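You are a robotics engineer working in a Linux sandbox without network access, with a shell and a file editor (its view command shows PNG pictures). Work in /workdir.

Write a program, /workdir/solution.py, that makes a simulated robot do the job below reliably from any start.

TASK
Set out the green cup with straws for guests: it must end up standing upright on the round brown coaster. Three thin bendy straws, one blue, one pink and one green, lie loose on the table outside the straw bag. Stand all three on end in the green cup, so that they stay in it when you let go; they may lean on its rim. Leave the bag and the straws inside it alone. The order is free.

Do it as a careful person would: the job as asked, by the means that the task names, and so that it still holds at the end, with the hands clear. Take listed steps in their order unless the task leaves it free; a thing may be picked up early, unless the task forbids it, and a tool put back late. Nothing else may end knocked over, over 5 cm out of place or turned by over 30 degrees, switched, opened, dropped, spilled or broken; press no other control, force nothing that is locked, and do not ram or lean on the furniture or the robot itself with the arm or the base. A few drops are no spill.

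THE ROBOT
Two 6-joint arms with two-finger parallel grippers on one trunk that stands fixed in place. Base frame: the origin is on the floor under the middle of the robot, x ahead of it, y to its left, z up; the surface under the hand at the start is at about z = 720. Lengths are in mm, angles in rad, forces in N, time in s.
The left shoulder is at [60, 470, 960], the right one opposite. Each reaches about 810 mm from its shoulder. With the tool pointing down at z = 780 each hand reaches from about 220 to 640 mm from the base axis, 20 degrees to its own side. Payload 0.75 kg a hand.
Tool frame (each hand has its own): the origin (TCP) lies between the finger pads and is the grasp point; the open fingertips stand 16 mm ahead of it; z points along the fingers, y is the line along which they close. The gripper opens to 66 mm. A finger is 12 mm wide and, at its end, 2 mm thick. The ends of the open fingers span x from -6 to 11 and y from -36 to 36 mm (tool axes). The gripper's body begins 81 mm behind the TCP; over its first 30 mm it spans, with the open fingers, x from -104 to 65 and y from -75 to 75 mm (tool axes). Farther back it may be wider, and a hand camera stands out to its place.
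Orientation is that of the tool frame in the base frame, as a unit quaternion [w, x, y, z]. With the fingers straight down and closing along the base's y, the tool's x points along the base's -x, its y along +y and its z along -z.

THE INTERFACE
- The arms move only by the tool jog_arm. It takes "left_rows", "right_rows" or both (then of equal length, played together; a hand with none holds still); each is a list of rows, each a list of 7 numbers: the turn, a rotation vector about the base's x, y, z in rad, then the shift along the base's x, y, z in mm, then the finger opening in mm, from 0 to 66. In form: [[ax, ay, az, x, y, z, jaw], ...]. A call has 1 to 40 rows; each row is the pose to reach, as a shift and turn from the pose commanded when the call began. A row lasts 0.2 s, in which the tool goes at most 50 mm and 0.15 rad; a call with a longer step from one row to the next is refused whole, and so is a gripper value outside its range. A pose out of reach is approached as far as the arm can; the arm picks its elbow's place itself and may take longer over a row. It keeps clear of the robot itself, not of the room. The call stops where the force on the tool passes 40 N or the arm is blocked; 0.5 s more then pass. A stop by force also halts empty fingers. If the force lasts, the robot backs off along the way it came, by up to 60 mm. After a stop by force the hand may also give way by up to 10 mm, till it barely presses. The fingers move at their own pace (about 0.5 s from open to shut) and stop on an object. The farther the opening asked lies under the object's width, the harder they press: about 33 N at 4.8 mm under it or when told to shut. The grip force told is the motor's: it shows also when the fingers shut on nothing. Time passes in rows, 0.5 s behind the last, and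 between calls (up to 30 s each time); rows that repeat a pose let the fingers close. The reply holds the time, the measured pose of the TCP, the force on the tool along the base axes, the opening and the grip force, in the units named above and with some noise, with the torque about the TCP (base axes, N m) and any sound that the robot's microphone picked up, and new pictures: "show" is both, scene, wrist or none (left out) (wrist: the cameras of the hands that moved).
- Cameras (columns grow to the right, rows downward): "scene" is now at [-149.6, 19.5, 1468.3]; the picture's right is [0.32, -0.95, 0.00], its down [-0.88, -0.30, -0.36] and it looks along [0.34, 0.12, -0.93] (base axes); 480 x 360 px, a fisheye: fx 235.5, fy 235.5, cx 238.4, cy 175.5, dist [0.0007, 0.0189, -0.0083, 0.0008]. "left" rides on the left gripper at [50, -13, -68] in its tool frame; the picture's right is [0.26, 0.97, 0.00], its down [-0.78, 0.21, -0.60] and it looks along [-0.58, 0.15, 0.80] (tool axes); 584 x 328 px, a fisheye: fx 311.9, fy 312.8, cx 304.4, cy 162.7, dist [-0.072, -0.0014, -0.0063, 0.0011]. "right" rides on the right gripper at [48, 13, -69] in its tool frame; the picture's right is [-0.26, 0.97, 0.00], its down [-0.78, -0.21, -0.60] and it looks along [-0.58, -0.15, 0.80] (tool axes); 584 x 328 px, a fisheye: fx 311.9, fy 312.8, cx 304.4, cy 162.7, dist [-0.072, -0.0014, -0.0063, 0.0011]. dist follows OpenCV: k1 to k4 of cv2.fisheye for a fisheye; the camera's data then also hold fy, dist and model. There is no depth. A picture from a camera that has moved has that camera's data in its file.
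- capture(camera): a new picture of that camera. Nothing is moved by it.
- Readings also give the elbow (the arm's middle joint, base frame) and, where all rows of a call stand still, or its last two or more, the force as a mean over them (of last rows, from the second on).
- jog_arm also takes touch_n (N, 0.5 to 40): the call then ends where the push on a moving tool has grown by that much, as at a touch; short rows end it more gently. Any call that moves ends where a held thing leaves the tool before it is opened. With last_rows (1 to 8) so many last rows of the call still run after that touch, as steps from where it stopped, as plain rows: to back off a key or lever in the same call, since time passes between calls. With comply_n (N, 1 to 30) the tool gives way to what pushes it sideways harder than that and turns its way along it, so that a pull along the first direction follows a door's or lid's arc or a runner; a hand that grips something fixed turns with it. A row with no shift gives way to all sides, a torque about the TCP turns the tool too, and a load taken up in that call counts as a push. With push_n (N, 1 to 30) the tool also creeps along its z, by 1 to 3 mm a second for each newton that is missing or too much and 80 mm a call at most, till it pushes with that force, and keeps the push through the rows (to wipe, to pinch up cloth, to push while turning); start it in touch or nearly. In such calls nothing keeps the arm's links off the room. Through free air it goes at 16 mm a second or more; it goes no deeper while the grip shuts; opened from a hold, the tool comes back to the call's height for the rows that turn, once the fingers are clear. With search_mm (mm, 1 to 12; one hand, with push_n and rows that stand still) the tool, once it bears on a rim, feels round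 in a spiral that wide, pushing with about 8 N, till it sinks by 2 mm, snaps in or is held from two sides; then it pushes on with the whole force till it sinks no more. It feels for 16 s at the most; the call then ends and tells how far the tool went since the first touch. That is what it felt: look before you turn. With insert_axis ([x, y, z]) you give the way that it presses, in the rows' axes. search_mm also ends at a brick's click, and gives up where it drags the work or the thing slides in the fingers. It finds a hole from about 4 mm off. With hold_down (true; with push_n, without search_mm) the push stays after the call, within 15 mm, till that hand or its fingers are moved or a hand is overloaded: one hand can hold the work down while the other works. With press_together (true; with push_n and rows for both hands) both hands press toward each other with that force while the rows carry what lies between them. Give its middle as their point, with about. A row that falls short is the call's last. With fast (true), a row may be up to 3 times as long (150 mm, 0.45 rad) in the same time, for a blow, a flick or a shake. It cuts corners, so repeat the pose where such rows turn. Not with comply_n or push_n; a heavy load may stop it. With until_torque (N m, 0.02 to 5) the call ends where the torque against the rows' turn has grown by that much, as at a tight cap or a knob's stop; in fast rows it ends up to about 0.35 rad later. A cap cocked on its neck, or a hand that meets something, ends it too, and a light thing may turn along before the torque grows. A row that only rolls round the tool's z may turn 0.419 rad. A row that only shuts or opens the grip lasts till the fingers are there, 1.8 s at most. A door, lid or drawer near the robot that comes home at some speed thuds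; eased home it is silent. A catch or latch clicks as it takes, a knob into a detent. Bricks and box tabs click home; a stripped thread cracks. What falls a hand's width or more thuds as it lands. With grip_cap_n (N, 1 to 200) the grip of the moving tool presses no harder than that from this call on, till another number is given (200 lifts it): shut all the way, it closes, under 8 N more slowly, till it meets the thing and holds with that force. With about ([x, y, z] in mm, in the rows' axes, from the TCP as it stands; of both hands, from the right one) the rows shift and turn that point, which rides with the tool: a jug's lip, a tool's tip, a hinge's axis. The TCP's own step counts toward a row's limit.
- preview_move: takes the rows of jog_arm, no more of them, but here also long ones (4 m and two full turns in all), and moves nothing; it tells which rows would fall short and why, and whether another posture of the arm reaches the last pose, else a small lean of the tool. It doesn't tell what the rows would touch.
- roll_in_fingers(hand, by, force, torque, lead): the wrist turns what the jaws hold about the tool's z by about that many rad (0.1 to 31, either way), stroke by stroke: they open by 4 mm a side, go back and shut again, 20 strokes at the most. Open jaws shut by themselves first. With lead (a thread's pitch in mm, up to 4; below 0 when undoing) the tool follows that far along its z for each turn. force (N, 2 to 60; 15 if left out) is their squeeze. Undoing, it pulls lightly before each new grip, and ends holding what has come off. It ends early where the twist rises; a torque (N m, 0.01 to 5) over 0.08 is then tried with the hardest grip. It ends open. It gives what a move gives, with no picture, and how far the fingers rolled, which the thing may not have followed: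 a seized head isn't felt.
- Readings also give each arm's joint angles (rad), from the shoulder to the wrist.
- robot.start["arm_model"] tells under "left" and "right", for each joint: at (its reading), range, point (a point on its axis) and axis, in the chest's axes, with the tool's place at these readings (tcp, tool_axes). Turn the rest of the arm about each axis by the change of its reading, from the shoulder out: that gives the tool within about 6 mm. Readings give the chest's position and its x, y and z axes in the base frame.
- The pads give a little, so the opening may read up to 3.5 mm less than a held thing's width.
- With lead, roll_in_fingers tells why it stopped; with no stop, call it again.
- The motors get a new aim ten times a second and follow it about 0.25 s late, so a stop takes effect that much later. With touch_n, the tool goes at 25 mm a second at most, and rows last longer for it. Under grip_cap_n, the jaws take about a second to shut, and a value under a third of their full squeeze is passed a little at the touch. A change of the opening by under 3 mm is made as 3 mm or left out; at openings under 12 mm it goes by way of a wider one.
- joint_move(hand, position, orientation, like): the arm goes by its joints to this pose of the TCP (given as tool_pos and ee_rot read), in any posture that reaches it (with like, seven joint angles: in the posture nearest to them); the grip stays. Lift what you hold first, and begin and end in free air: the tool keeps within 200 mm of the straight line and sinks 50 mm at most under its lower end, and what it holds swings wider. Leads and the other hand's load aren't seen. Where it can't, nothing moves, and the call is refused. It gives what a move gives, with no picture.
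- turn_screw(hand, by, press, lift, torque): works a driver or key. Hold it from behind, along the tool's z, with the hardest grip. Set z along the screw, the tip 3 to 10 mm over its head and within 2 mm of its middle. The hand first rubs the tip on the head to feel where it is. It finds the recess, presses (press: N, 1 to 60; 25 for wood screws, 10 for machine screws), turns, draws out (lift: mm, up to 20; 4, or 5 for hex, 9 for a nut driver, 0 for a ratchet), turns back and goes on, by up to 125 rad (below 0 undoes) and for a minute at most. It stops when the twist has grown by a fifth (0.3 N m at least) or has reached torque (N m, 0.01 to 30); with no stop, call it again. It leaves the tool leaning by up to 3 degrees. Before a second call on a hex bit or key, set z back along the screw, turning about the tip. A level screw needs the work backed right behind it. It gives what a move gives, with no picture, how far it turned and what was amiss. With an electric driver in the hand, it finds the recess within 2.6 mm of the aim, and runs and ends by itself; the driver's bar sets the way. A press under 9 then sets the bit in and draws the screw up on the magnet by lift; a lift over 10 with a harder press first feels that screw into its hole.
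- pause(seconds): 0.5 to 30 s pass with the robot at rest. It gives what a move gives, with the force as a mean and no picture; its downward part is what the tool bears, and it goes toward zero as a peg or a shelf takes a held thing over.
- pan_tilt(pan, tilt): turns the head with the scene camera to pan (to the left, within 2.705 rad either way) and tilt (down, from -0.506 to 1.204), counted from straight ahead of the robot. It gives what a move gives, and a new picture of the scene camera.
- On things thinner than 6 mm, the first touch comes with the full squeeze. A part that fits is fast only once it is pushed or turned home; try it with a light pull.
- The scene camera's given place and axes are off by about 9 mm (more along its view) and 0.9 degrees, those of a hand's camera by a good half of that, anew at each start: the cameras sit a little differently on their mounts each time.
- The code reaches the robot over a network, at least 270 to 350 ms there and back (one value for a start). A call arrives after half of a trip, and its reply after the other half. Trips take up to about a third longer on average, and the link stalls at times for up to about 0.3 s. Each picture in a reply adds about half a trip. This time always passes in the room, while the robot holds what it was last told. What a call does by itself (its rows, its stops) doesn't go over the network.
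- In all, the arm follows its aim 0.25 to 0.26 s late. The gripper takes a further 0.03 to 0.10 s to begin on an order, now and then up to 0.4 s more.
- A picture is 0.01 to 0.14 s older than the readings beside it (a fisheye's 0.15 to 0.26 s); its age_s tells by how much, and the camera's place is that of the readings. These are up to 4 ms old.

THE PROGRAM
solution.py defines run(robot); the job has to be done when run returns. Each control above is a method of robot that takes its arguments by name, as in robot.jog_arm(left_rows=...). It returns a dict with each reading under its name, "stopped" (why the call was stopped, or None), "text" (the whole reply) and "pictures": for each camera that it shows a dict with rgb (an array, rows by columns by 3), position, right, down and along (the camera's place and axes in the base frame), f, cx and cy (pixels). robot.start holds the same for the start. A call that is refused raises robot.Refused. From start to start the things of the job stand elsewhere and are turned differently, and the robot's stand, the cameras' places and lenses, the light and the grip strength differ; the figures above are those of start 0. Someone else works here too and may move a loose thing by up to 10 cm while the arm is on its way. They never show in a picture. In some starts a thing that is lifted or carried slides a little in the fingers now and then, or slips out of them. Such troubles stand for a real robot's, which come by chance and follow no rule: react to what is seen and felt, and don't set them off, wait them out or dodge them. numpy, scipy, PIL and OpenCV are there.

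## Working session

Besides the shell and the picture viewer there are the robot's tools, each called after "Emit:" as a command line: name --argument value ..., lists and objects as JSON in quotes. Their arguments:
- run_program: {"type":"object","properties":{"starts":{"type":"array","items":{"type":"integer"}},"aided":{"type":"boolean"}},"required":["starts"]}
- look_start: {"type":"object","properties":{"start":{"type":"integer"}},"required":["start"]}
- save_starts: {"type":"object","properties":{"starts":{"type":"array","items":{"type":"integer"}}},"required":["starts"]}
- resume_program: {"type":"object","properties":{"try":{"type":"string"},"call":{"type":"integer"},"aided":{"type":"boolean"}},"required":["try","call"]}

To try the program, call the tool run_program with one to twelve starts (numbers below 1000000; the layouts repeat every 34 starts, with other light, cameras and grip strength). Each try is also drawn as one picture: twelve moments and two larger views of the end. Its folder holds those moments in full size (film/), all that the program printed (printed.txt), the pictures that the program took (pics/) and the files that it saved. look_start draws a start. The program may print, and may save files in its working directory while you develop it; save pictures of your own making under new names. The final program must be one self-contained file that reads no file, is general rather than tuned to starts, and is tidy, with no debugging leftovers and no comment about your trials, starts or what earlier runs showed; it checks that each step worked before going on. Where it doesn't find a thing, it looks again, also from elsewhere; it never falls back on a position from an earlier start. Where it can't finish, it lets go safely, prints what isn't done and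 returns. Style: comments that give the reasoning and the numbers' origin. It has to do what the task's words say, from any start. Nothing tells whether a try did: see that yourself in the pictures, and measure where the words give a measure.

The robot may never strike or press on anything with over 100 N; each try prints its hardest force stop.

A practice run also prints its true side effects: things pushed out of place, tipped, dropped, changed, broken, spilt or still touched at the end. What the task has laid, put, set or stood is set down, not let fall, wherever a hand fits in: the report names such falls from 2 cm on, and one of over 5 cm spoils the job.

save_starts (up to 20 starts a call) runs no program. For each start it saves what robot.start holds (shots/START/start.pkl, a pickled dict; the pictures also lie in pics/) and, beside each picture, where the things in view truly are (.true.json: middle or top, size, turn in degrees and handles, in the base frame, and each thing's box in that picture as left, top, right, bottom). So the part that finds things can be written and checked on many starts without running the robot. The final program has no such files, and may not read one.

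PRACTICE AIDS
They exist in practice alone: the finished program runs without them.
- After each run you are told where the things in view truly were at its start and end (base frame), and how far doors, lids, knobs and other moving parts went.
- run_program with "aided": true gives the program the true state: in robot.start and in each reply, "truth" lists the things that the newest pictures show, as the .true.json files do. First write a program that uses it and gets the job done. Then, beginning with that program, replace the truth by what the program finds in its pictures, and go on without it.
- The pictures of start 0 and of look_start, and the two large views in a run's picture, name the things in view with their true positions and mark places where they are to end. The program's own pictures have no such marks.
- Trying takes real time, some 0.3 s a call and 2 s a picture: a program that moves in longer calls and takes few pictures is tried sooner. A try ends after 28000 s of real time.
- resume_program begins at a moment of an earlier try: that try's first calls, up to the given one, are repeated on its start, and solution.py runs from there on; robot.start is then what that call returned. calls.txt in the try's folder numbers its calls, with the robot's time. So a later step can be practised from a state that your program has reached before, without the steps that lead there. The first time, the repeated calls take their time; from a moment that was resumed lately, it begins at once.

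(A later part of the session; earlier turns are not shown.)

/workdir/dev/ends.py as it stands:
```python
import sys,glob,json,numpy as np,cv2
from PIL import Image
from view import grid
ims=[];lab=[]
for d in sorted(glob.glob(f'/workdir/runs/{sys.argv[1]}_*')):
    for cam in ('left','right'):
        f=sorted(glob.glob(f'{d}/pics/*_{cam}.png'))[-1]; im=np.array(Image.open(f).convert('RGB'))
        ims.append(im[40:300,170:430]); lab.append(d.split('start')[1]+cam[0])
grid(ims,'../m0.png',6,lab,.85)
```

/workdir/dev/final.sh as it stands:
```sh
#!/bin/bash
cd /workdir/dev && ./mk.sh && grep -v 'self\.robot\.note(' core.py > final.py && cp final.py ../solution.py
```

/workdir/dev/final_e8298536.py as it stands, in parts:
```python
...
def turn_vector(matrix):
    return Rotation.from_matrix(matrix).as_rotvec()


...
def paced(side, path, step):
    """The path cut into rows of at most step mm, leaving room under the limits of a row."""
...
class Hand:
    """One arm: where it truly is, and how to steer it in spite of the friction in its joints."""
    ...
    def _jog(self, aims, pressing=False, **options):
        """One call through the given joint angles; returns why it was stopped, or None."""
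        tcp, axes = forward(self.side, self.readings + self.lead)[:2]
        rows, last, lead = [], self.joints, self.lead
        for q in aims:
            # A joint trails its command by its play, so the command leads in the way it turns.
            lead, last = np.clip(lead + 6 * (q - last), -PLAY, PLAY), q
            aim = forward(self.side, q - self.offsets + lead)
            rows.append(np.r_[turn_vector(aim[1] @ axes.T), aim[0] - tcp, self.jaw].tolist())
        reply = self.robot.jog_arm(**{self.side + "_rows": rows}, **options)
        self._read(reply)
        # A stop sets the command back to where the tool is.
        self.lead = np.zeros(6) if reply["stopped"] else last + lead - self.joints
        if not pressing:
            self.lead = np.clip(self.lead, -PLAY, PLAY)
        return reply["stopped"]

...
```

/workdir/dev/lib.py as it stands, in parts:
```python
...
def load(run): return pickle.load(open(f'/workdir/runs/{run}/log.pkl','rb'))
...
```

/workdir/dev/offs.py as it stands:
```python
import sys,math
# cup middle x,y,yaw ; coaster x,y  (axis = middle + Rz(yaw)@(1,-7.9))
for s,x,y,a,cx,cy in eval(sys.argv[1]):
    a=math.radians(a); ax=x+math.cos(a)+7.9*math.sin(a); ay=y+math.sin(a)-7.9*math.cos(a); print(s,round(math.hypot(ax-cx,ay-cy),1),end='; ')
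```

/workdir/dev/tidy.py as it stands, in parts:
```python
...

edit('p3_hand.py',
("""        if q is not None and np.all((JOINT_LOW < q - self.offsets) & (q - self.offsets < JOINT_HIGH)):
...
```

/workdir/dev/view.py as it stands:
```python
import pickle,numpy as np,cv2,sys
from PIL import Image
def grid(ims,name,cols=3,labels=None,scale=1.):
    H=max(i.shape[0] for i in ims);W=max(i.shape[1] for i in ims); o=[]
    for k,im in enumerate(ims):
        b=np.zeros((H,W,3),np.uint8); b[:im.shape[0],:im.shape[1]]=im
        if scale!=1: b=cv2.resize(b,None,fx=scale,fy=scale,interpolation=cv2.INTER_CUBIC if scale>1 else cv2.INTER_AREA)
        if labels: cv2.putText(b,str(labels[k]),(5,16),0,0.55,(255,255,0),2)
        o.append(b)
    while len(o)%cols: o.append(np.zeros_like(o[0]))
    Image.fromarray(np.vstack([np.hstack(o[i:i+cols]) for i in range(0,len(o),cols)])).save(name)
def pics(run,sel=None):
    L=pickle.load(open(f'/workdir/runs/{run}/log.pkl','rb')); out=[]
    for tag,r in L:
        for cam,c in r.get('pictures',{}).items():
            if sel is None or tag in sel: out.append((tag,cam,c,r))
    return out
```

View /workdir/m0.png

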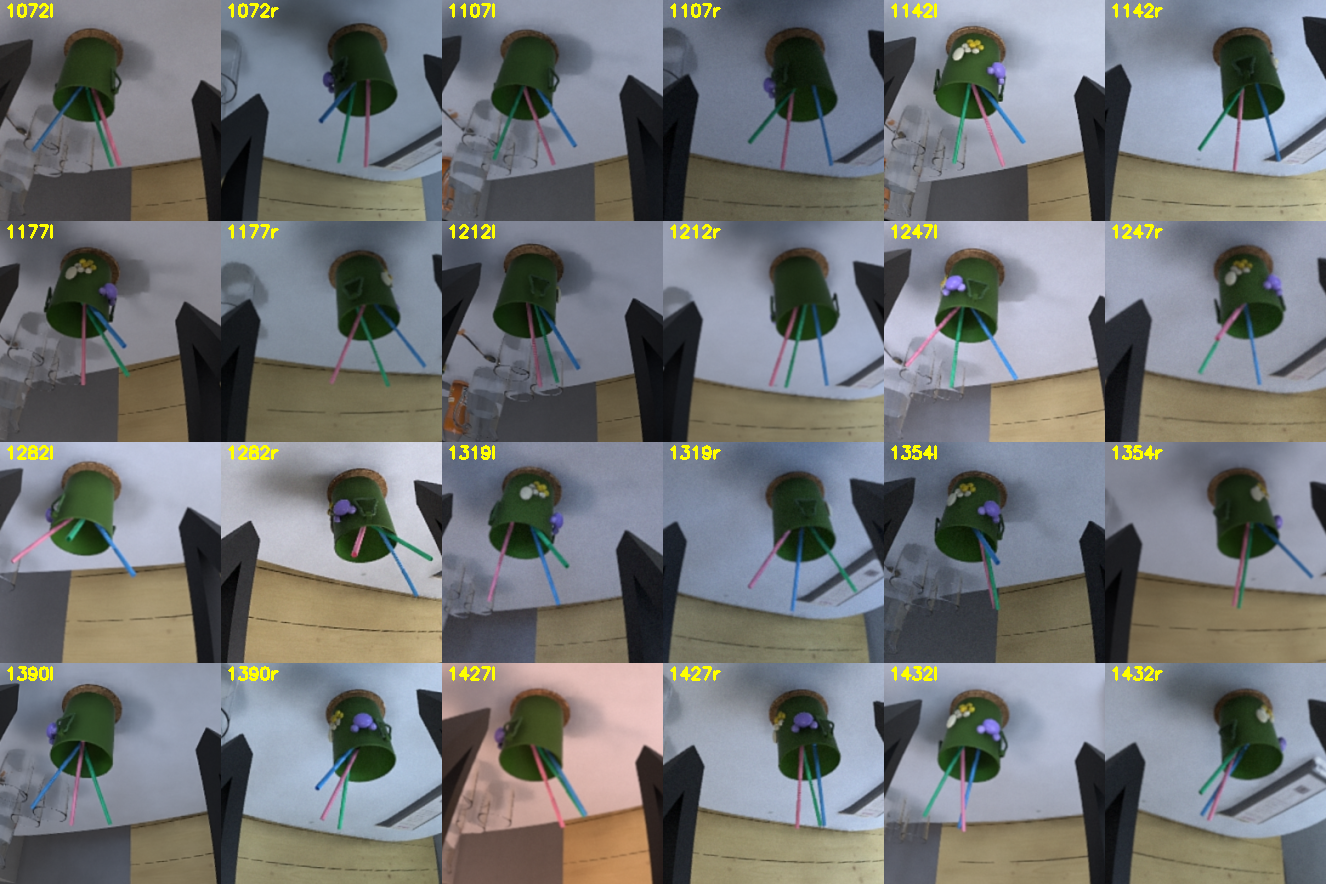

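View /workdir/m1.png

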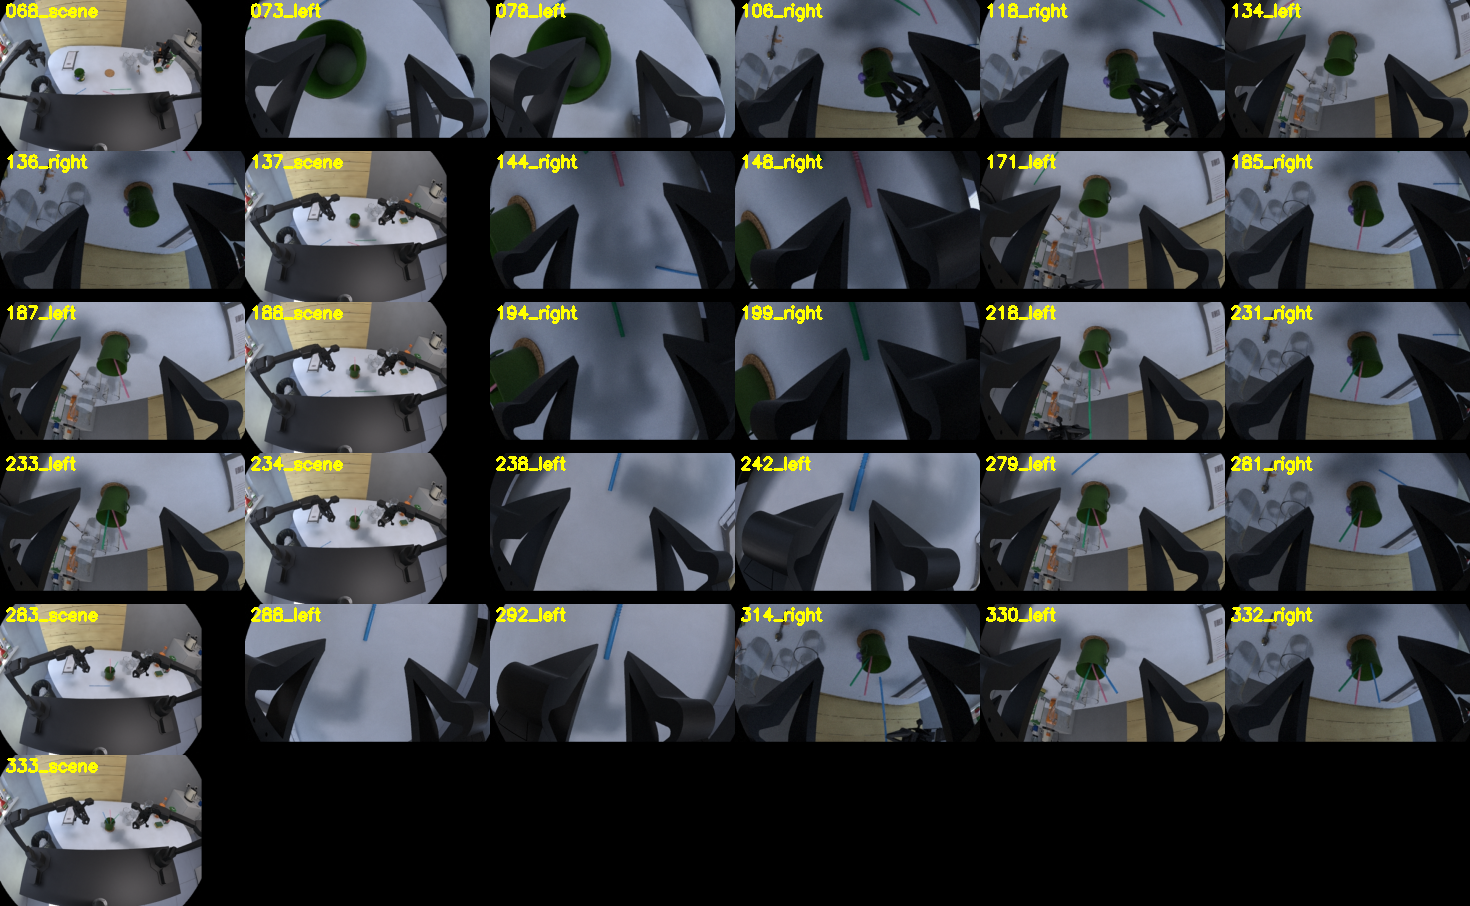

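```bash
cd /workdir/dev; cat > t_rows.py <<'E'
exec(open('lib.py').read())
D=[]
for f in sorted(glob.glob('../runs/03[0-8]*/log.pkl')+glob.glob('../runs/041*/log.pkl')):
    run=f.split('/')[-2]
    try: L=load(run)
    except Exception: continue
    for i,(n,k,r) in enumerate(L):
        if n!='jog_arm': continue
        rows=np.array(k.get('left_rows') or k.get('right_rows')); rows=np.vstack([np.zeros(7),rows])
        d=np.linalg.norm(np.diff(rows[:,3:6],axis=0),axis=1)
        R=Rotation.from_rotvec(rows[:,:3]); a=(R[1:]*R[:-1].inv()).magnitude()
        v=np.linalg.norm(np.diff(rows[:,:3],axis=0),axis=1); m=np.linalg.norm(rows[1:,:3],axis=1)
        D.append((d.max(),a.max(),v.max(),m.max(),run,i,int(d.argmax()),int(v.argmax())))
print(len(D),'calls in',len({d[4] for d in D}),'runs')
for c,name in ((0,'shift'),(1,'true turn'),(2,'rotvec difference'),(3,'total turn')):
    print(name)
    for d in sorted(D,key=lambda d:-d[c])[:6]: print('  %.1f %.3f %.3f %.2f'%d[:4],*d[4:])
E
python3 t_rows.py; grep -l "steps farther" ../runs/*/printed.txt
```

```text
3353 calls in 25 runs
shift
  48.5 0.090 0.090 1.84 030_start25 266 27 0
  48.4 0.067 0.067 0.15 030_start25 267 1 1
  47.5 0.119 0.119 0.30 030_start9 343 3 0
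  43.1 0.081 0.082 1.94 038_start31 316 26 25
  42.4 0.029 0.029 0.03 030_start25 181 0 0
  42.1 0.033 0.033 0.03 030_start25 288 0 0
true turn
  47.5 0.119 0.119 0.30 030_start9 343 3 0
  42.0 0.116 0.116 0.26 030_start25 119 2 0
  37.7 0.115 0.115 1.65 030_start26 353 19 0
  14.5 0.110 0.110 0.11 032_start27 268 0 0
  25.4 0.108 0.108 0.26 041_start718 262 0 0
  35.8 0.106 0.106 1.33 038_start29 351 16 0
rotvec difference
  47.5 0.119 0.119 0.30 030_start9 343 3 0
  42.0 0.116 0.116 0.26 030_start25 119 2 0
  37.7 0.115 0.115 1.65 030_start26 353 19 0
  14.5 0.110 0.110 0.11 032_start27 268 0 0
  25.4 0.108 0.108 0.26 041_start718 262 0 0
  35.8 0.106 0.106 1.33 038_start29 351 16 0
total turn
  17.0 0.091 0.091 3.07 036_start13 51 0 0
  16.1 0.090 0.090 3.07 037_start26 26 0 0
  24.3 0.102 0.102 3.07 030_start27 27 0 0
  15.3 0.088 0.088 3.06 030_start9 25 0 0
  16.9 0.091 0.091 3.06 030_start25 27 0 0
  15.9 0.089 0.089 3.06 030_start26 25 0 0
../runs/044_start1107/printed.txt
```

```bash
cd /workdir/dev; python3 - <<'E'
s=open('p3_hand.py').read()
old1='''        rows, last, lead = [], self.joints, self.lead
'''
new1='''        rows, last, lead, shift = [], self.joints, self.lead, np.zeros(3)
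'''
old2='''            rows.append(np.r_[turn_vector(aim[1] @ axes.T), aim[0] - tcp, self.jaw].tolist())
'''
new2='''            # Where the shoulder turns back, the lead adds up to 25 mm to a row. A row may be 50 mm
            # long at most, so what is too much is left to the next one.
            step = aim[0] - tcp - shift
            shift = shift + step / max(1, np.linalg.norm(step) / 48)
            rows.append(np.r_[turn_vector(aim[1] @ axes.T), shift, self.jaw].tolist())
'''
assert s.count(old1)==1 and s.count(old2)==1
open('p3_hand.py','w').write(s.replace(old1,new1).replace(old2,new2))
E
./final.sh; cd ..; md5sum solution.py; diff dev/final_e8298536.py solution.py; awk 'length>100' solution.py | wc -l
cd dev; cat > t_cap.py <<'E'
import importlib.util,pickle,numpy as np
from scipy.spatial.transform import Rotation
def mod(p):
    sp=importlib.util.spec_from_file_location('m',p); m=importlib.util.module_from_spec(sp); sp.loader.exec_module(m); return m
start=pickle.load(open('/workdir/shots/0/start.pkl','rb'))
class R:
    start=start
    def jog_arm(s,**k): s.rows=np.array(k['left_rows']); return {**start,'stopped':None}
M=[mod('final_e8298536.py'),mod('../solution.py')]; rng=np.random.default_rng(0); out=[]
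for t in range(300):
    q=np.array([0.3,rng.uniform(.2,.9),rng.uniform(.7,1.5),0,1.0,0]); up=q-(0,rng.uniform(.2,.5),0,0,0,0); q2=q+rng.normal(0,.15,6); res=[]
    for m in M:
        r=R(); h=m.Hand(r,'left'); h.readings=q.copy(); a=list(m.paced('left',[q,up,q2],26))[:38]; h._jog(a+a[-1:]); res.append(np.vstack([np.zeros(7),r.rows]))
    d=[np.linalg.norm(np.diff(x[:,3:6],axis=0),axis=1).max() for x in res]; Ro=Rotation.from_rotvec(res[1][:,:3])
    out.append((*d,(Ro[1:]*Ro[:-1].inv()).magnitude().max(),np.abs(res[0]-res[1]).max() if d[0]<48 else 0,np.abs(res[0][-1]-res[1][-1]).max()))
o=np.array(out); print('old >50:',(o[:,0]>50).sum(),'max old/new/turn/diff of ordinary calls/diff of last row',o.max(0).round(3))
E
python3 t_cap.py
```

```text
843dff28419ab9e388a427f25bed0f8d  solution.py
540c540
<         rows, last, lead = [], self.joints, self.lead
---
>         rows, last, lead, shift = [], self.joints, self.lead, np.zeros(3)
545c545,549
<             rows.append(np.r_[turn_vector(aim[1] @ axes.T), aim[0] - tcp, self.jaw].tolist())
---
>             # Where the shoulder turns back, the lead adds up to 25 mm to a row. A row may be 50 mm
>             # long at most, so what is too much is left to the next one.
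>             step = aim[0] - tcp - shift
>             shift = shift + step / max(1, np.linalg.norm(step) / 48)
>             rows.append(np.r_[turn_vector(aim[1] @ axes.T), shift, self.jaw].tolist())
0
old >50: 0 max old/new/turn/diff of ordinary calls/diff of last row [47.287 47.287  0.112  0.     0.   ]
```

```bash
cd /workdir/dev; sed -i 's/rng.uniform(.7,1.5),0,1.0,0\])/rng.uniform(.6,1.2),0,rng.uniform(.25,1.0),0])/; s/range(300)/range(800)/' t_cap.py; python3 t_cap.py; md5sum ../solution.py
```

```text
old >50: 5 max old/new/turn/diff of ordinary calls/diff of last row [51.897 48.     0.108  0.     0.   ]
843dff28419ab9e388a427f25bed0f8d  ../solution.py
```

```bash
cd /workdir; md5sum solution.py; cp solution.py dev/final_843dff28.py; python3 -c "import ast;ast.parse(open('solution.py').read());print('ok')"; ls runs | tail -3
```

```text
843dff28419ab9e388a427f25bed0f8d  solution.py
ok
044_start1390
044_start1427
044_start1432
```

Emit:
run_program --starts '[1719,1734,1770,1806,1842,1877,1916,1954,1992,2031,2069,2105]'

```text
start 1719: the program ran to its end; ended at 518 s after 254 calls; force stops 0; side effects: none; picture: runs/045_start1719/film.png
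truly, at the start (base frame, mm): green straw cup middle [395.0, 181.0, 772.0], turned 82.0 degrees; coaster middle [465.0, -100.0, 723.0], turned 43.0 degrees; short bendy straw middle [235.0, 202.0, 723.0], turned -54.0 degrees; green cup top [403.0, 181.0, 724.0], turned 82.0 degrees; short bendy straw middle [232.0, -118.0, 723.0], turned 70.0 degrees; short bendy straw middle [278.0, -190.0, 723.0], turned -90.0 degrees; far loop of the green cup middle [374.0, 218.0, 793.0], turned to 0.0 degrees (shut 0.0, open 160.0); near loop of the green cup middle [432.0, 144.0, 793.0], turned to 0.0 degrees (shut 0.0, open 160.0); tumbler middle [528.0, -300.0, 766.0], turned -90.0 degrees; straw bag middle [654.0, 332.0, 731.0]; tumbler middle [638.0, -290.0, 766.0], turned -90.0 degrees
truly, at the end (base frame, mm): green straw cup middle [476.0, -111.0, 778.0], turned -156.0 degrees; coaster middle [465.0, -100.0, 723.0], turned 43.0 degrees; short bendy straw middle [449.0, -106.0, 810.0], turned 175.0 degrees; green cup top [472.0, -105.0, 730.0], turned -156.0 degrees; short bendy straw middle [497.0, -100.0, 811.0], turned -8.0 degrees; short bendy straw middle [475.0, -80.0, 811.0], turned -122.0 degrees; teaspoon middle [508.0, -420.0, 727.0], turned -10.0 degrees; tumbler middle [528.0, -300.0, 766.0], turned -90.0 degrees; far loop of the green cup middle [457.0, -150.0, 799.0], turned to 0.8 degrees (shut 0.0, open 160.0); water jug middle [628.0, -550.0, 825.0], turned -110.0 degrees; sponge middle [498.0, -670.0, 736.0]
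truly, parts that move: far loop of the green cup turns from 0 (shut) to 160 (open) degrees: 0 at the start, 0 to 2.1 on the way, 0.8 at the end; near loop of the green cup turns from 0 (shut) to 160 (open) degrees: 0 at the start, 0 to 3.8 on the way, 3.8 at the end
Done.

start 1734: the program ran to its end; ended at 563 s after 269 calls; force stops 0; side effects: none; picture: runs/045_start1734/film.png
truly, at the start (base frame, mm): green straw cup middle [542.0, 290.0, 772.0], turned 172.0 degrees; coaster middle [505.0, 38.0, 723.0], turned -45.0 degrees; short bendy straw middle [315.0, 69.0, 723.0], turned -62.0 degrees; green cup top [542.0, 298.0, 724.0], turned 172.0 degrees; short bendy straw middle [465.0, -227.0, 723.0], turned 124.0 degrees; short bendy straw middle [540.0, -153.0, 723.0], turned -45.0 degrees; far loop of the green cup middle [505.0, 269.0, 793.0], turned to 0.0 degrees (shut 0.0, open 160.0); straw bag middle [440.0, 485.0, 731.0]
truly, at the end (base frame, mm): green straw cup middle [499.0, 39.0, 778.0], turned 173.0 degrees; coaster middle [505.0, 38.0, 723.0], turned -45.0 degrees; short bendy straw middle [513.0, 24.0, 812.0], turned 152.0 degrees; green cup top [499.0, 46.0, 730.0], turned 173.0 degrees; short bendy straw middle [493.0, 22.0, 811.0], turned 100.0 degrees; short bendy straw middle [512.0, 65.0, 810.0], turned -120.0 degrees; straw bag middle [440.0, 485.0, 731.0]
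truly, parts that move: far loop of the green cup turns from 0 (shut) to 160 (open) degrees: 0 at the start, 0 to 2.6 on the way, 2 at the end; near loop of the green cup turns from 0 (shut) to 160 (open) degrees: 0 at the start, 0 to 4.4 on the way, 4.4 at the end
Done.

start 1770: the program ran to its end; ended at 535 s after 253 calls; force stops 0; side effects: none; picture: runs/045_start1770/film.png
truly, at the start (base frame, mm): green straw cup middle [678.0, 142.0, 772.0], turned 141.0 degrees; coaster middle [481.0, -5.0, 723.0], turned 63.0 degrees; short bendy straw middle [386.0, 235.0, 723.0], turned 69.0 degrees; short bendy straw middle [341.0, 38.0, 723.0], turned 50.0 degrees; short bendy straw middle [292.0, -140.0, 723.0], turned -90.0 degrees; far loop of the green cup middle [635.0, 143.0, 793.0], turned to 0.0 degrees (shut 0.0, open 160.0); tumbler middle [542.0, -250.0, 766.0], turned -90.0 degrees; tumbler middle [652.0, -240.0, 766.0], turned -90.0 degrees; straw bag middle [654.0, 382.0, 731.0]
truly, at the end (base frame, mm): green straw cup middle [475.0, -8.0, 778.0], turned 137.0 degrees; coaster middle [481.0, -5.0, 723.0], turned 63.0 degrees; short bendy straw middle [505.0, 2.0, 811.0], turned 166.0 degrees; green cup top [480.0, -2.0, 730.0], turned 137.0 degrees; short bendy straw middle [487.0, 20.0, 810.0], turned 69.0 degrees; short bendy straw middle [494.0, -23.0, 812.0], turned 152.0 degrees; teaspoon middle [522.0, -370.0, 727.0], turned -10.0 degrees; sponge middle [512.0, -620.0, 736.0]; tumbler middle [542.0, -250.0, 766.0], turned -90.0 degrees; water jug middle [643.0, -500.0, 825.0], turned -110.0 degrees; lid middle [662.0, -660.0, 998.0], turned -90.0 degrees
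truly, parts that move: far loop of the green cup turns from 0 (shut) to 160 (open) degrees: 0 at the start, 0 to 2 on the way, 2 at the end; near loop of the green cup turns from 0 (shut) to 160 (open) degrees: 1.3 at the start, 1.3 to 1.3 on the way, 1.3 at the end
Done.

start 1806: the program ran to its end; ended at 496 s after 230 calls; force stops 0; side effects: none; picture: runs/045_start1806/film.png
truly, at the start (base frame, mm): green straw cup middle [717.0, 252.0, 772.0], turned 77.0 degrees; coaster middle [501.0, 156.0, 723.0], turned 94.0 degrees; short bendy straw middle [293.0, 176.0, 723.0], turned -93.0 degrees; green cup top [725.0, 251.0, 724.0], turned 77.0 degrees; short bendy straw middle [241.0, -8.0, 723.0], turned -100.0 degrees; short bendy straw middle [432.0, -183.0, 723.0], turned 93.0 degrees; far loop of the green cup middle [699.0, 291.0, 793.0], turned to 0.0 degrees (shut 0.0, open 160.0); straw bag middle [654.0, 432.0, 731.0]
truly, at the end (base frame, mm): green straw cup middle [505.0, 158.0, 778.0], turned 35.0 degrees; coaster middle [501.0, 156.0, 723.0], turned 94.0 degrees; short bendy straw middle [538.0, 145.0, 813.0], turned 129.0 degrees; green cup top [510.0, 153.0, 730.0], turned 35.0 degrees; short bendy straw middle [531.0, 164.0, 810.0], turned -135.0 degrees; short bendy straw middle [512.0, 129.0, 811.0], turned 113.0 degrees; far loop of the green cup middle [517.0, 200.0, 799.0], turned to 0.9 degrees (shut 0.0, open 160.0); near loop of the green cup middle [503.0, 106.0, 799.0], turned to 0.6 degrees (shut 0.0, open 160.0)
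truly, parts that move: far loop of the green cup turns from 0 (shut) to 160 (open) degrees: 0 at the start, 0 to 0.9 on the way, 0.9 at the end; near loop of the green cup turns from 0 (shut) to 160 (open) degrees: 0 at the start, 0 to 0.6 on the way, 0.6 at the end
Done.

start 1842: the program ran to its end; ended at 507 s after 251 calls; force stops 0; side effects: none; picture: runs/045_start1842/film.png
truly, at the start (base frame, mm): green straw cup middle [609.0, 166.0, 772.0], turned -102.0 degrees; coaster middle [492.0, -28.0, 723.0], turned -47.0 degrees; short bendy straw middle [365.0, 156.0, 723.0], turned -72.0 degrees; short bendy straw middle [321.0, -25.0, 723.0], turned -4.0 degrees; short bendy straw middle [294.0, -190.0, 723.0], turned -90.0 degrees; tumbler middle [544.0, -300.0, 766.0], turned -90.0 degrees; tumbler middle [654.0, -290.0, 766.0], turned -90.0 degrees; teaspoon middle [524.0, -420.0, 727.0], turned -10.0 degrees; tumbler middle [659.0, -390.0, 766.0], turned -90.0 degrees; spray bottle middle [360.0, 1177.0, 1115.0], turned 0.0 degrees
truly, at the end (base frame, mm): green straw cup middle [505.0, -32.0, 778.0], turned -91.0 degrees; coaster middle [492.0, -28.0, 723.0], turned -47.0 degrees; short bendy straw middle [498.0, -55.0, 810.0], turned 90.0 degrees; green cup top [498.0, -33.0, 730.0], turned -91.0 degrees; short bendy straw middle [505.0, -9.0, 811.0], turned -130.0 degrees; short bendy straw middle [525.0, -35.0, 814.0], turned -173.0 degrees; teaspoon middle [524.0, -420.0, 727.0], turned -10.0 degrees; tumbler middle [544.0, -300.0, 766.0], turned -90.0 degrees; water jug middle [644.0, -550.0, 825.0], turned -110.0 degrees; sponge middle [514.0, -670.0, 736.0]
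truly, parts that move: near loop of the green cup turns from 0 (shut) to 160 (open) degrees: 0 at the start, 0 to 1.4 on the way, 1.4 at the end; far loop of the green cup turns from 0 (shut) to 160 (open) degrees: 0 at the start, 0 to 1.3 on the way, 1 at the end
Done.

start 1877: the program ran to its end; ended at 475 s after 235 calls; force stops 0; side effects: none; picture: runs/045_start1877/film.png
truly, at the start (base frame, mm): green straw cup middle [627.0, 308.0, 772.0], turned 55.0 degrees; coaster middle [542.0, 147.0, 723.0], turned -119.0 degrees; short bendy straw middle [284.0, 291.0, 723.0], turned -103.0 degrees; short bendy straw middle [238.0, -14.0, 723.0], turned -114.0 degrees; short bendy straw middle [454.0, -20.0, 723.0], turned -163.0 degrees; far loop of the green cup middle [625.0, 352.0, 793.0], turned to 0.0 degrees (shut 0.0, open 160.0); near loop of the green cup middle [643.0, 258.0, 793.0], turned to 0.0 degrees (shut 0.0, open 160.0); tumbler middle [576.0, -150.0, 766.0], turned -90.0 degrees; straw bag middle [704.0, 482.0, 731.0]; teaspoon middle [556.0, -270.0, 727.0], turned -10.0 degrees; tumbler middle [686.0, -140.0, 766.0], turned -90.0 degrees
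truly, at the end (base frame, mm): green straw cup middle [540.0, 148.0, 778.0], turned 53.0 degrees; coaster middle [542.0, 147.0, 723.0], turned -119.0 degrees; short bendy straw middle [570.0, 132.0, 812.0], turned -176.0 degrees; green cup top [547.0, 144.0, 730.0], turned 53.0 degrees; short bendy straw middle [570.0, 139.0, 811.0], turned -176.0 degrees; short bendy straw middle [550.0, 121.0, 811.0], turned -61.0 degrees; lid middle [606.0, -650.0, 951.0], turned -90.0 degrees; sponge middle [546.0, -520.0, 736.0]; far loop of the green cup middle [539.0, 191.0, 799.0], turned to 0.0 degrees (shut 0.0, open 160.0); lid middle [696.0, -560.0, 998.0], turned -90.0 degrees; juice carton middle [606.0, -650.0, 836.0], turned -90.0 degrees; teaspoon middle [556.0, -270.0, 727.0], turned -10.0 degrees; water jug middle [676.0, -400.0, 825.0], turned -110.0 degrees
truly, parts that move: far loop of the green cup turns from 0 (shut) to 160 (open) degrees: 0 at the start, 0 to 0 on the way, 0 at the end; near loop of the green cup turns from 0 (shut) to 160 (open) degrees: 0 at the start, 0 to 0.4 on the way, 0.4 at the end
Done.

start 1916: the program ran to its end; ended at 609 s after 304 calls; force stops 0; side effects: none; picture: runs/045_start1916/film.png
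truly, at the start (base frame, mm): green straw cup middle [543.0, 174.0, 772.0], turned 114.0 degrees; coaster middle [598.0, -167.0, 723.0], turned -40.0 degrees; short bendy straw middle [387.0, 104.0, 723.0], turned 42.0 degrees; green cup top [549.0, 178.0, 724.0], turned 114.0 degrees; short bendy straw middle [330.0, -157.0, 723.0], turned 109.0 degrees; short bendy straw middle [378.0, -240.0, 723.0], turned -90.0 degrees; far loop of the green cup middle [504.0, 194.0, 793.0], turned to 0.0 degrees (shut 0.0, open 160.0); tumbler middle [628.0, -350.0, 766.0], turned -90.0 degrees
truly, at the end (base frame, mm): green straw cup middle [591.0, -172.0, 778.0], turned 104.0 degrees; coaster middle [598.0, -167.0, 723.0], turned -40.0 degrees; short bendy straw middle [593.0, -143.0, 813.0], turned -96.0 degrees; short bendy straw middle [625.0, -162.0, 812.0], turned 47.0 degrees; short bendy straw middle [619.0, -179.0, 810.0], turned 148.0 degrees; tumbler middle [628.0, -350.0, 766.0], turned -90.0 degrees; far loop of the green cup middle [556.0, -146.0, 799.0], turned to 2.1 degrees (shut 0.0, open 160.0)
truly, parts that move: far loop of the green cup turns from 0 (shut) to 160 (open) degrees: 0 at the start, 0 to 2.4 on the way, 2.1 at the end; near loop of the green cup turns from 0 (shut) to 160 (open) degrees: 0 at the start, 0 to 1.4 on the way, 1.3 at the end
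Done.

start 1954: the program ran to its end; ended at 550 s after 261 calls; force stops 0; side effects: none; picture: runs/045_start1954/film.png
truly, at the start (base frame, mm): green straw cup middle [534.0, 92.0, 772.0], turned 146.0 degrees; coaster middle [566.0, -119.0, 723.0], turned -123.0 degrees; short bendy straw middle [394.0, 219.0, 723.0], turned 81.0 degrees; green cup top [537.0, 99.0, 724.0], turned 146.0 degrees; short bendy straw middle [225.0, -176.0, 723.0], turned 82.0 degrees; short bendy straw middle [472.0, -261.0, 723.0], turned -178.0 degrees; far loop of the green cup middle [491.0, 89.0, 793.0], turned to 0.0 degrees (shut 0.0, open 160.0); tumbler middle [670.0, -314.0, 766.0], turned -90.0 degrees
truly, at the end (base frame, mm): green straw cup middle [559.0, -122.0, 778.0], turned 110.0 degrees; coaster middle [566.0, -119.0, 723.0], turned -123.0 degrees; short bendy straw middle [563.0, -96.0, 810.0], turned 97.0 degrees; short bendy straw middle [586.0, -132.0, 811.0], turned -12.0 degrees; short bendy straw middle [588.0, -101.0, 815.0], turned 34.0 degrees
truly, parts that move: far loop of the green cup turns from 0 (shut) to 160 (open) degrees: 0 at the start, 0 to 4.7 on the way, 3.8 at the end; near loop of the green cup turns from 0 (shut) to 160 (open) degrees: 0 at the start, 0 to 1.6 on the way, 1.6 at the end
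Done.

start 1992: the program ran to its end; ended at 484 s after 240 calls; force stops 0; side effects: none; picture: runs/045_start1992/film.png
truly, at the start (base frame, mm): green straw cup middle [520.0, 122.0, 772.0], turned 15.0 degrees; coaster middle [457.0, -94.0, 723.0], turned -101.0 degrees; short bendy straw middle [308.0, 78.0, 723.0], turned 128.0 degrees; green cup top [523.0, 115.0, 724.0], turned 15.0 degrees; short bendy straw middle [286.0, -141.0, 723.0], turned 82.0 degrees; short bendy straw middle [261.0, -240.0, 723.0], turned -90.0 degrees; near loop of the green cup middle [500.0, 73.0, 793.0], turned to 0.0 degrees (shut 0.0, open 160.0); tumbler middle [511.0, -350.0, 766.0], turned -90.0 degrees; tumbler middle [621.0, -340.0, 766.0], turned -90.0 degrees; teaspoon middle [491.0, -470.0, 727.0], turned -10.0 degrees; tumbler middle [626.0, -440.0, 766.0], turned -90.0 degrees; straw bag middle [654.0, 282.0, 731.0]
truly, at the end (base frame, mm): green straw cup middle [454.0, -86.0, 778.0], turned 25.0 degrees; coaster middle [457.0, -94.0, 723.0], turned -101.0 degrees; short bendy straw middle [461.0, -69.0, 811.0], turned -114.0 degrees; green cup top [458.0, -92.0, 730.0], turned 25.0 degrees; short bendy straw middle [481.0, -79.0, 813.0], turned 18.0 degrees; short bendy straw middle [462.0, -120.0, 813.0], turned 134.0 degrees; tumbler middle [511.0, -350.0, 766.0], turned -90.0 degrees; teaspoon middle [491.0, -470.0, 727.0], turned -10.0 degrees; near loop of the green cup middle [442.0, -138.0, 799.0], turned to 2.5 degrees (shut 0.0, open 160.0); water jug middle [611.0, -600.0, 825.0], turned -110.0 degrees; tumbler middle [626.0, -440.0, 766.0], turned -90.0 degrees; tumbler middle [621.0, -340.0, 766.0], turned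 -90.0 degrees
truly, parts that move: near loop of the green cup turns from 0 (shut) to 160 (open) degrees: 0 at the start, 0 to 2.6 on the way, 2.5 at the end; far loop of the green cup turns from 0 (shut) to 160 (open) degrees: 0 at the start, 0 to 5.1 on the way, 5.1 at the end
Done.

start 2031: the program ran to its end; ended at 521 s after 255 calls; force stops 0; side effects: none; picture: runs/045_start2031/film.png
truly, at the start (base frame, mm): green straw cup middle [464.0, 154.0, 772.0], turned 42.0 degrees; coaster middle [538.0, -27.0, 723.0], turned 31.0 degrees; short bendy straw middle [359.0, 181.0, 723.0], turned -90.0 degrees; short bendy straw middle [268.0, 37.0, 723.0], turned -44.0 degrees; short bendy straw middle [298.0, -140.0, 723.0], turned -90.0 degrees; far loop of the green cup middle [472.0, 196.0, 793.0], turned to 0.0 degrees (shut 0.0, open 160.0); tumbler middle [548.0, -250.0, 766.0], turned -90.0 degrees; straw bag middle [704.0, 382.0, 731.0]; tumbler middle [658.0, -240.0, 766.0], turned -90.0 degrees; teaspoon middle [528.0, -370.0, 727.0], turned -10.0 degrees
truly, at the end (base frame, mm): green straw cup middle [531.0, -27.0, 778.0], turned 67.0 degrees; coaster middle [538.0, -27.0, 723.0], turned 31.0 degrees; short bendy straw middle [562.0, -27.0, 810.0], turned 16.0 degrees; short bendy straw middle [544.0, -54.0, 812.0], turned -49.0 degrees; short bendy straw middle [564.0, -33.0, 812.0], turned -164.0 degrees; teaspoon middle [528.0, -370.0, 727.0], turned -10.0 degrees; sponge middle [518.0, -620.0, 736.0]; tumbler middle [548.0, -250.0, 766.0], turned -90.0 degrees; water jug middle [649.0, -500.0, 825.0], turned -110.0 degrees; lid middle [668.0, -660.0, 998.0], turned -90.0 degrees
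truly, parts that move: far loop of the green cup turns from 0 (shut) to 160 (open) degrees: 0 at the start, 0 to 2.5 on the way, 2.5 at the end; near loop of the green cup turns from 0 (shut) to 160 (open) degrees: 0 at the start, 0 to 0.8 on the way, 0.5 at the end
Done.

start 2069: the program ran to its end; ended at 673 s after 322 calls; force stops 0; side effects: none; picture: runs/045_start2069/film.png
truly, at the start (base frame, mm): green straw cup middle [535.0, 64.0, 772.0], turned 132.0 degrees; coaster middle [626.0, -126.0, 723.0], turned -73.0 degrees; short bendy straw middle [310.0, 107.0, 723.0], turned -55.0 degrees; green cup top [540.0, 70.0, 724.0], turned 132.0 degrees; short bendy straw middle [325.0, -163.0, 723.0], turned 8.0 degrees; short bendy straw middle [510.0, -420.0, 723.0], turned -107.0 degrees; far loop of the green cup middle [493.0, 71.0, 793.0], turned to 0.0 degrees (shut 0.0, open 160.0); tumbler middle [670.0, -421.0, 766.0], turned -90.0 degrees
truly, at the end (base frame, mm): green straw cup middle [628.0, -136.0, 778.0], turned 108.0 degrees; coaster middle [627.0, -125.0, 723.0], turned -73.0 degrees; short bendy straw middle [630.0, -158.0, 811.0], turned -75.0 degrees; short bendy straw middle [648.0, -157.0, 812.0], turned -30.0 degrees; short bendy straw middle [659.0, -142.0, 812.0], turned -173.0 degrees
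truly, parts that move: far loop of the green cup turns from 0 (shut) to 160 (open) degrees: 0 at the start, 0 to 2.3 on the way, 1 at the end; near loop of the green cup turns from 0 (shut) to 160 (open) degrees: 0 at the start, 0 to 1.7 on the way, 0.7 at the end
Done.

start 2105: the program ran to its end; ended at 578 s after 286 calls; force stops 0; side effects: none; picture: runs/045_start2105/film.png
truly, at the start (base frame, mm): green straw cup middle [608.0, 227.0, 772.0], turned -155.0 degrees; coaster middle [504.0, 16.0, 723.0], turned -2.0 degrees; short bendy straw middle [432.0, 195.0, 723.0], turned -85.0 degrees; short bendy straw middle [277.0, -13.0, 723.0], turned 146.0 degrees; short bendy straw middle [549.0, -171.0, 723.0], turned 9.0 degrees; near loop of the green cup middle [619.0, 278.0, 793.0], turned to 0.0 degrees (shut 0.0, open 160.0); straw bag middle [654.0, 382.0, 731.0]
truly, at the end (base frame, mm): green straw cup middle [508.0, 8.0, 778.0], turned -167.0 degrees; coaster middle [504.0, 16.0, 723.0], turned -2.0 degrees; short bendy straw middle [528.0, 24.0, 812.0], turned -165.0 degrees; green cup top [505.0, 15.0, 730.0], turned -167.0 degrees; short bendy straw middle [506.0, -12.0, 813.0], turned 126.0 degrees; short bendy straw middle [499.0, 38.0, 811.0], turned -94.0 degrees
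truly, parts that move: near loop of the green cup turns from 0 (shut) to 160 (open) degrees: 0 at the start, 0 to 1.3 on the way, 0.7 at the end; far loop of the green cup turns from 0 (shut) to 160 (open) degrees: 0 at the start, 0 to 4.8 on the way, 3.5 at the end
Done.
```

```bash
cd /workdir; md5sum solution.py dev/final_843dff28.py; cmp solution.py runs/045_start2105/solution.py && echo same-as-tested; cat runs/045_*/printed.txt | sort | uniq -c; cd dev; python3 ends.py 045; python3 offs.py "[(1719,476,-111,-156,465,-100),(1734,499,39,173,505,38),(1770,475,-8,137,481,-5),(1806,505,158,35,501,156),(1842,505,-32,-91,492,-28),(1877,540,148,53,542,147),(1916,591,-172,104,598,-167),(1954,559,-122,110,566,-119),(1992,454,-86,25,457,-94),(2031,531,-27,67,538,-27),(2069,628,-136,108,627,-125),(2105,508,8,-167,504,16)]"
```

```text
843dff28419ab9e388a427f25bed0f8d  solution.py
843dff28419ab9e388a427f25bed0f8d  dev/final_843dff28.py
same-as-tested
     12 Done.
1719 8.0; 1734 10.8; 1770 3.7; 1806 10.1; 1842 7.0; 1877 5.7; 1916 2.2; 1954 0.6; 1992 1.8; 2031 2.3; 2069 11.2; 2105 1.4; 
```

View /workdir/m0.png

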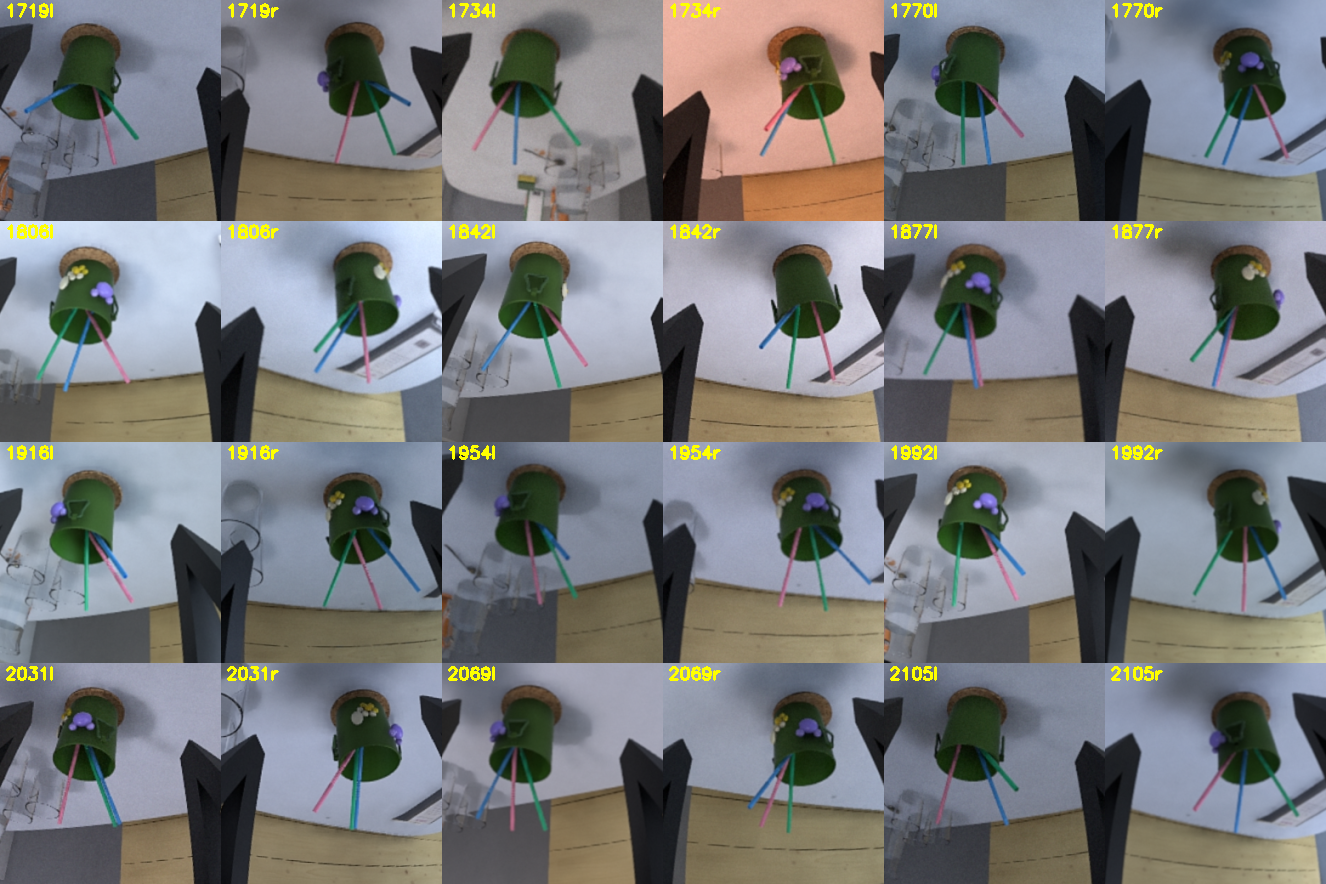

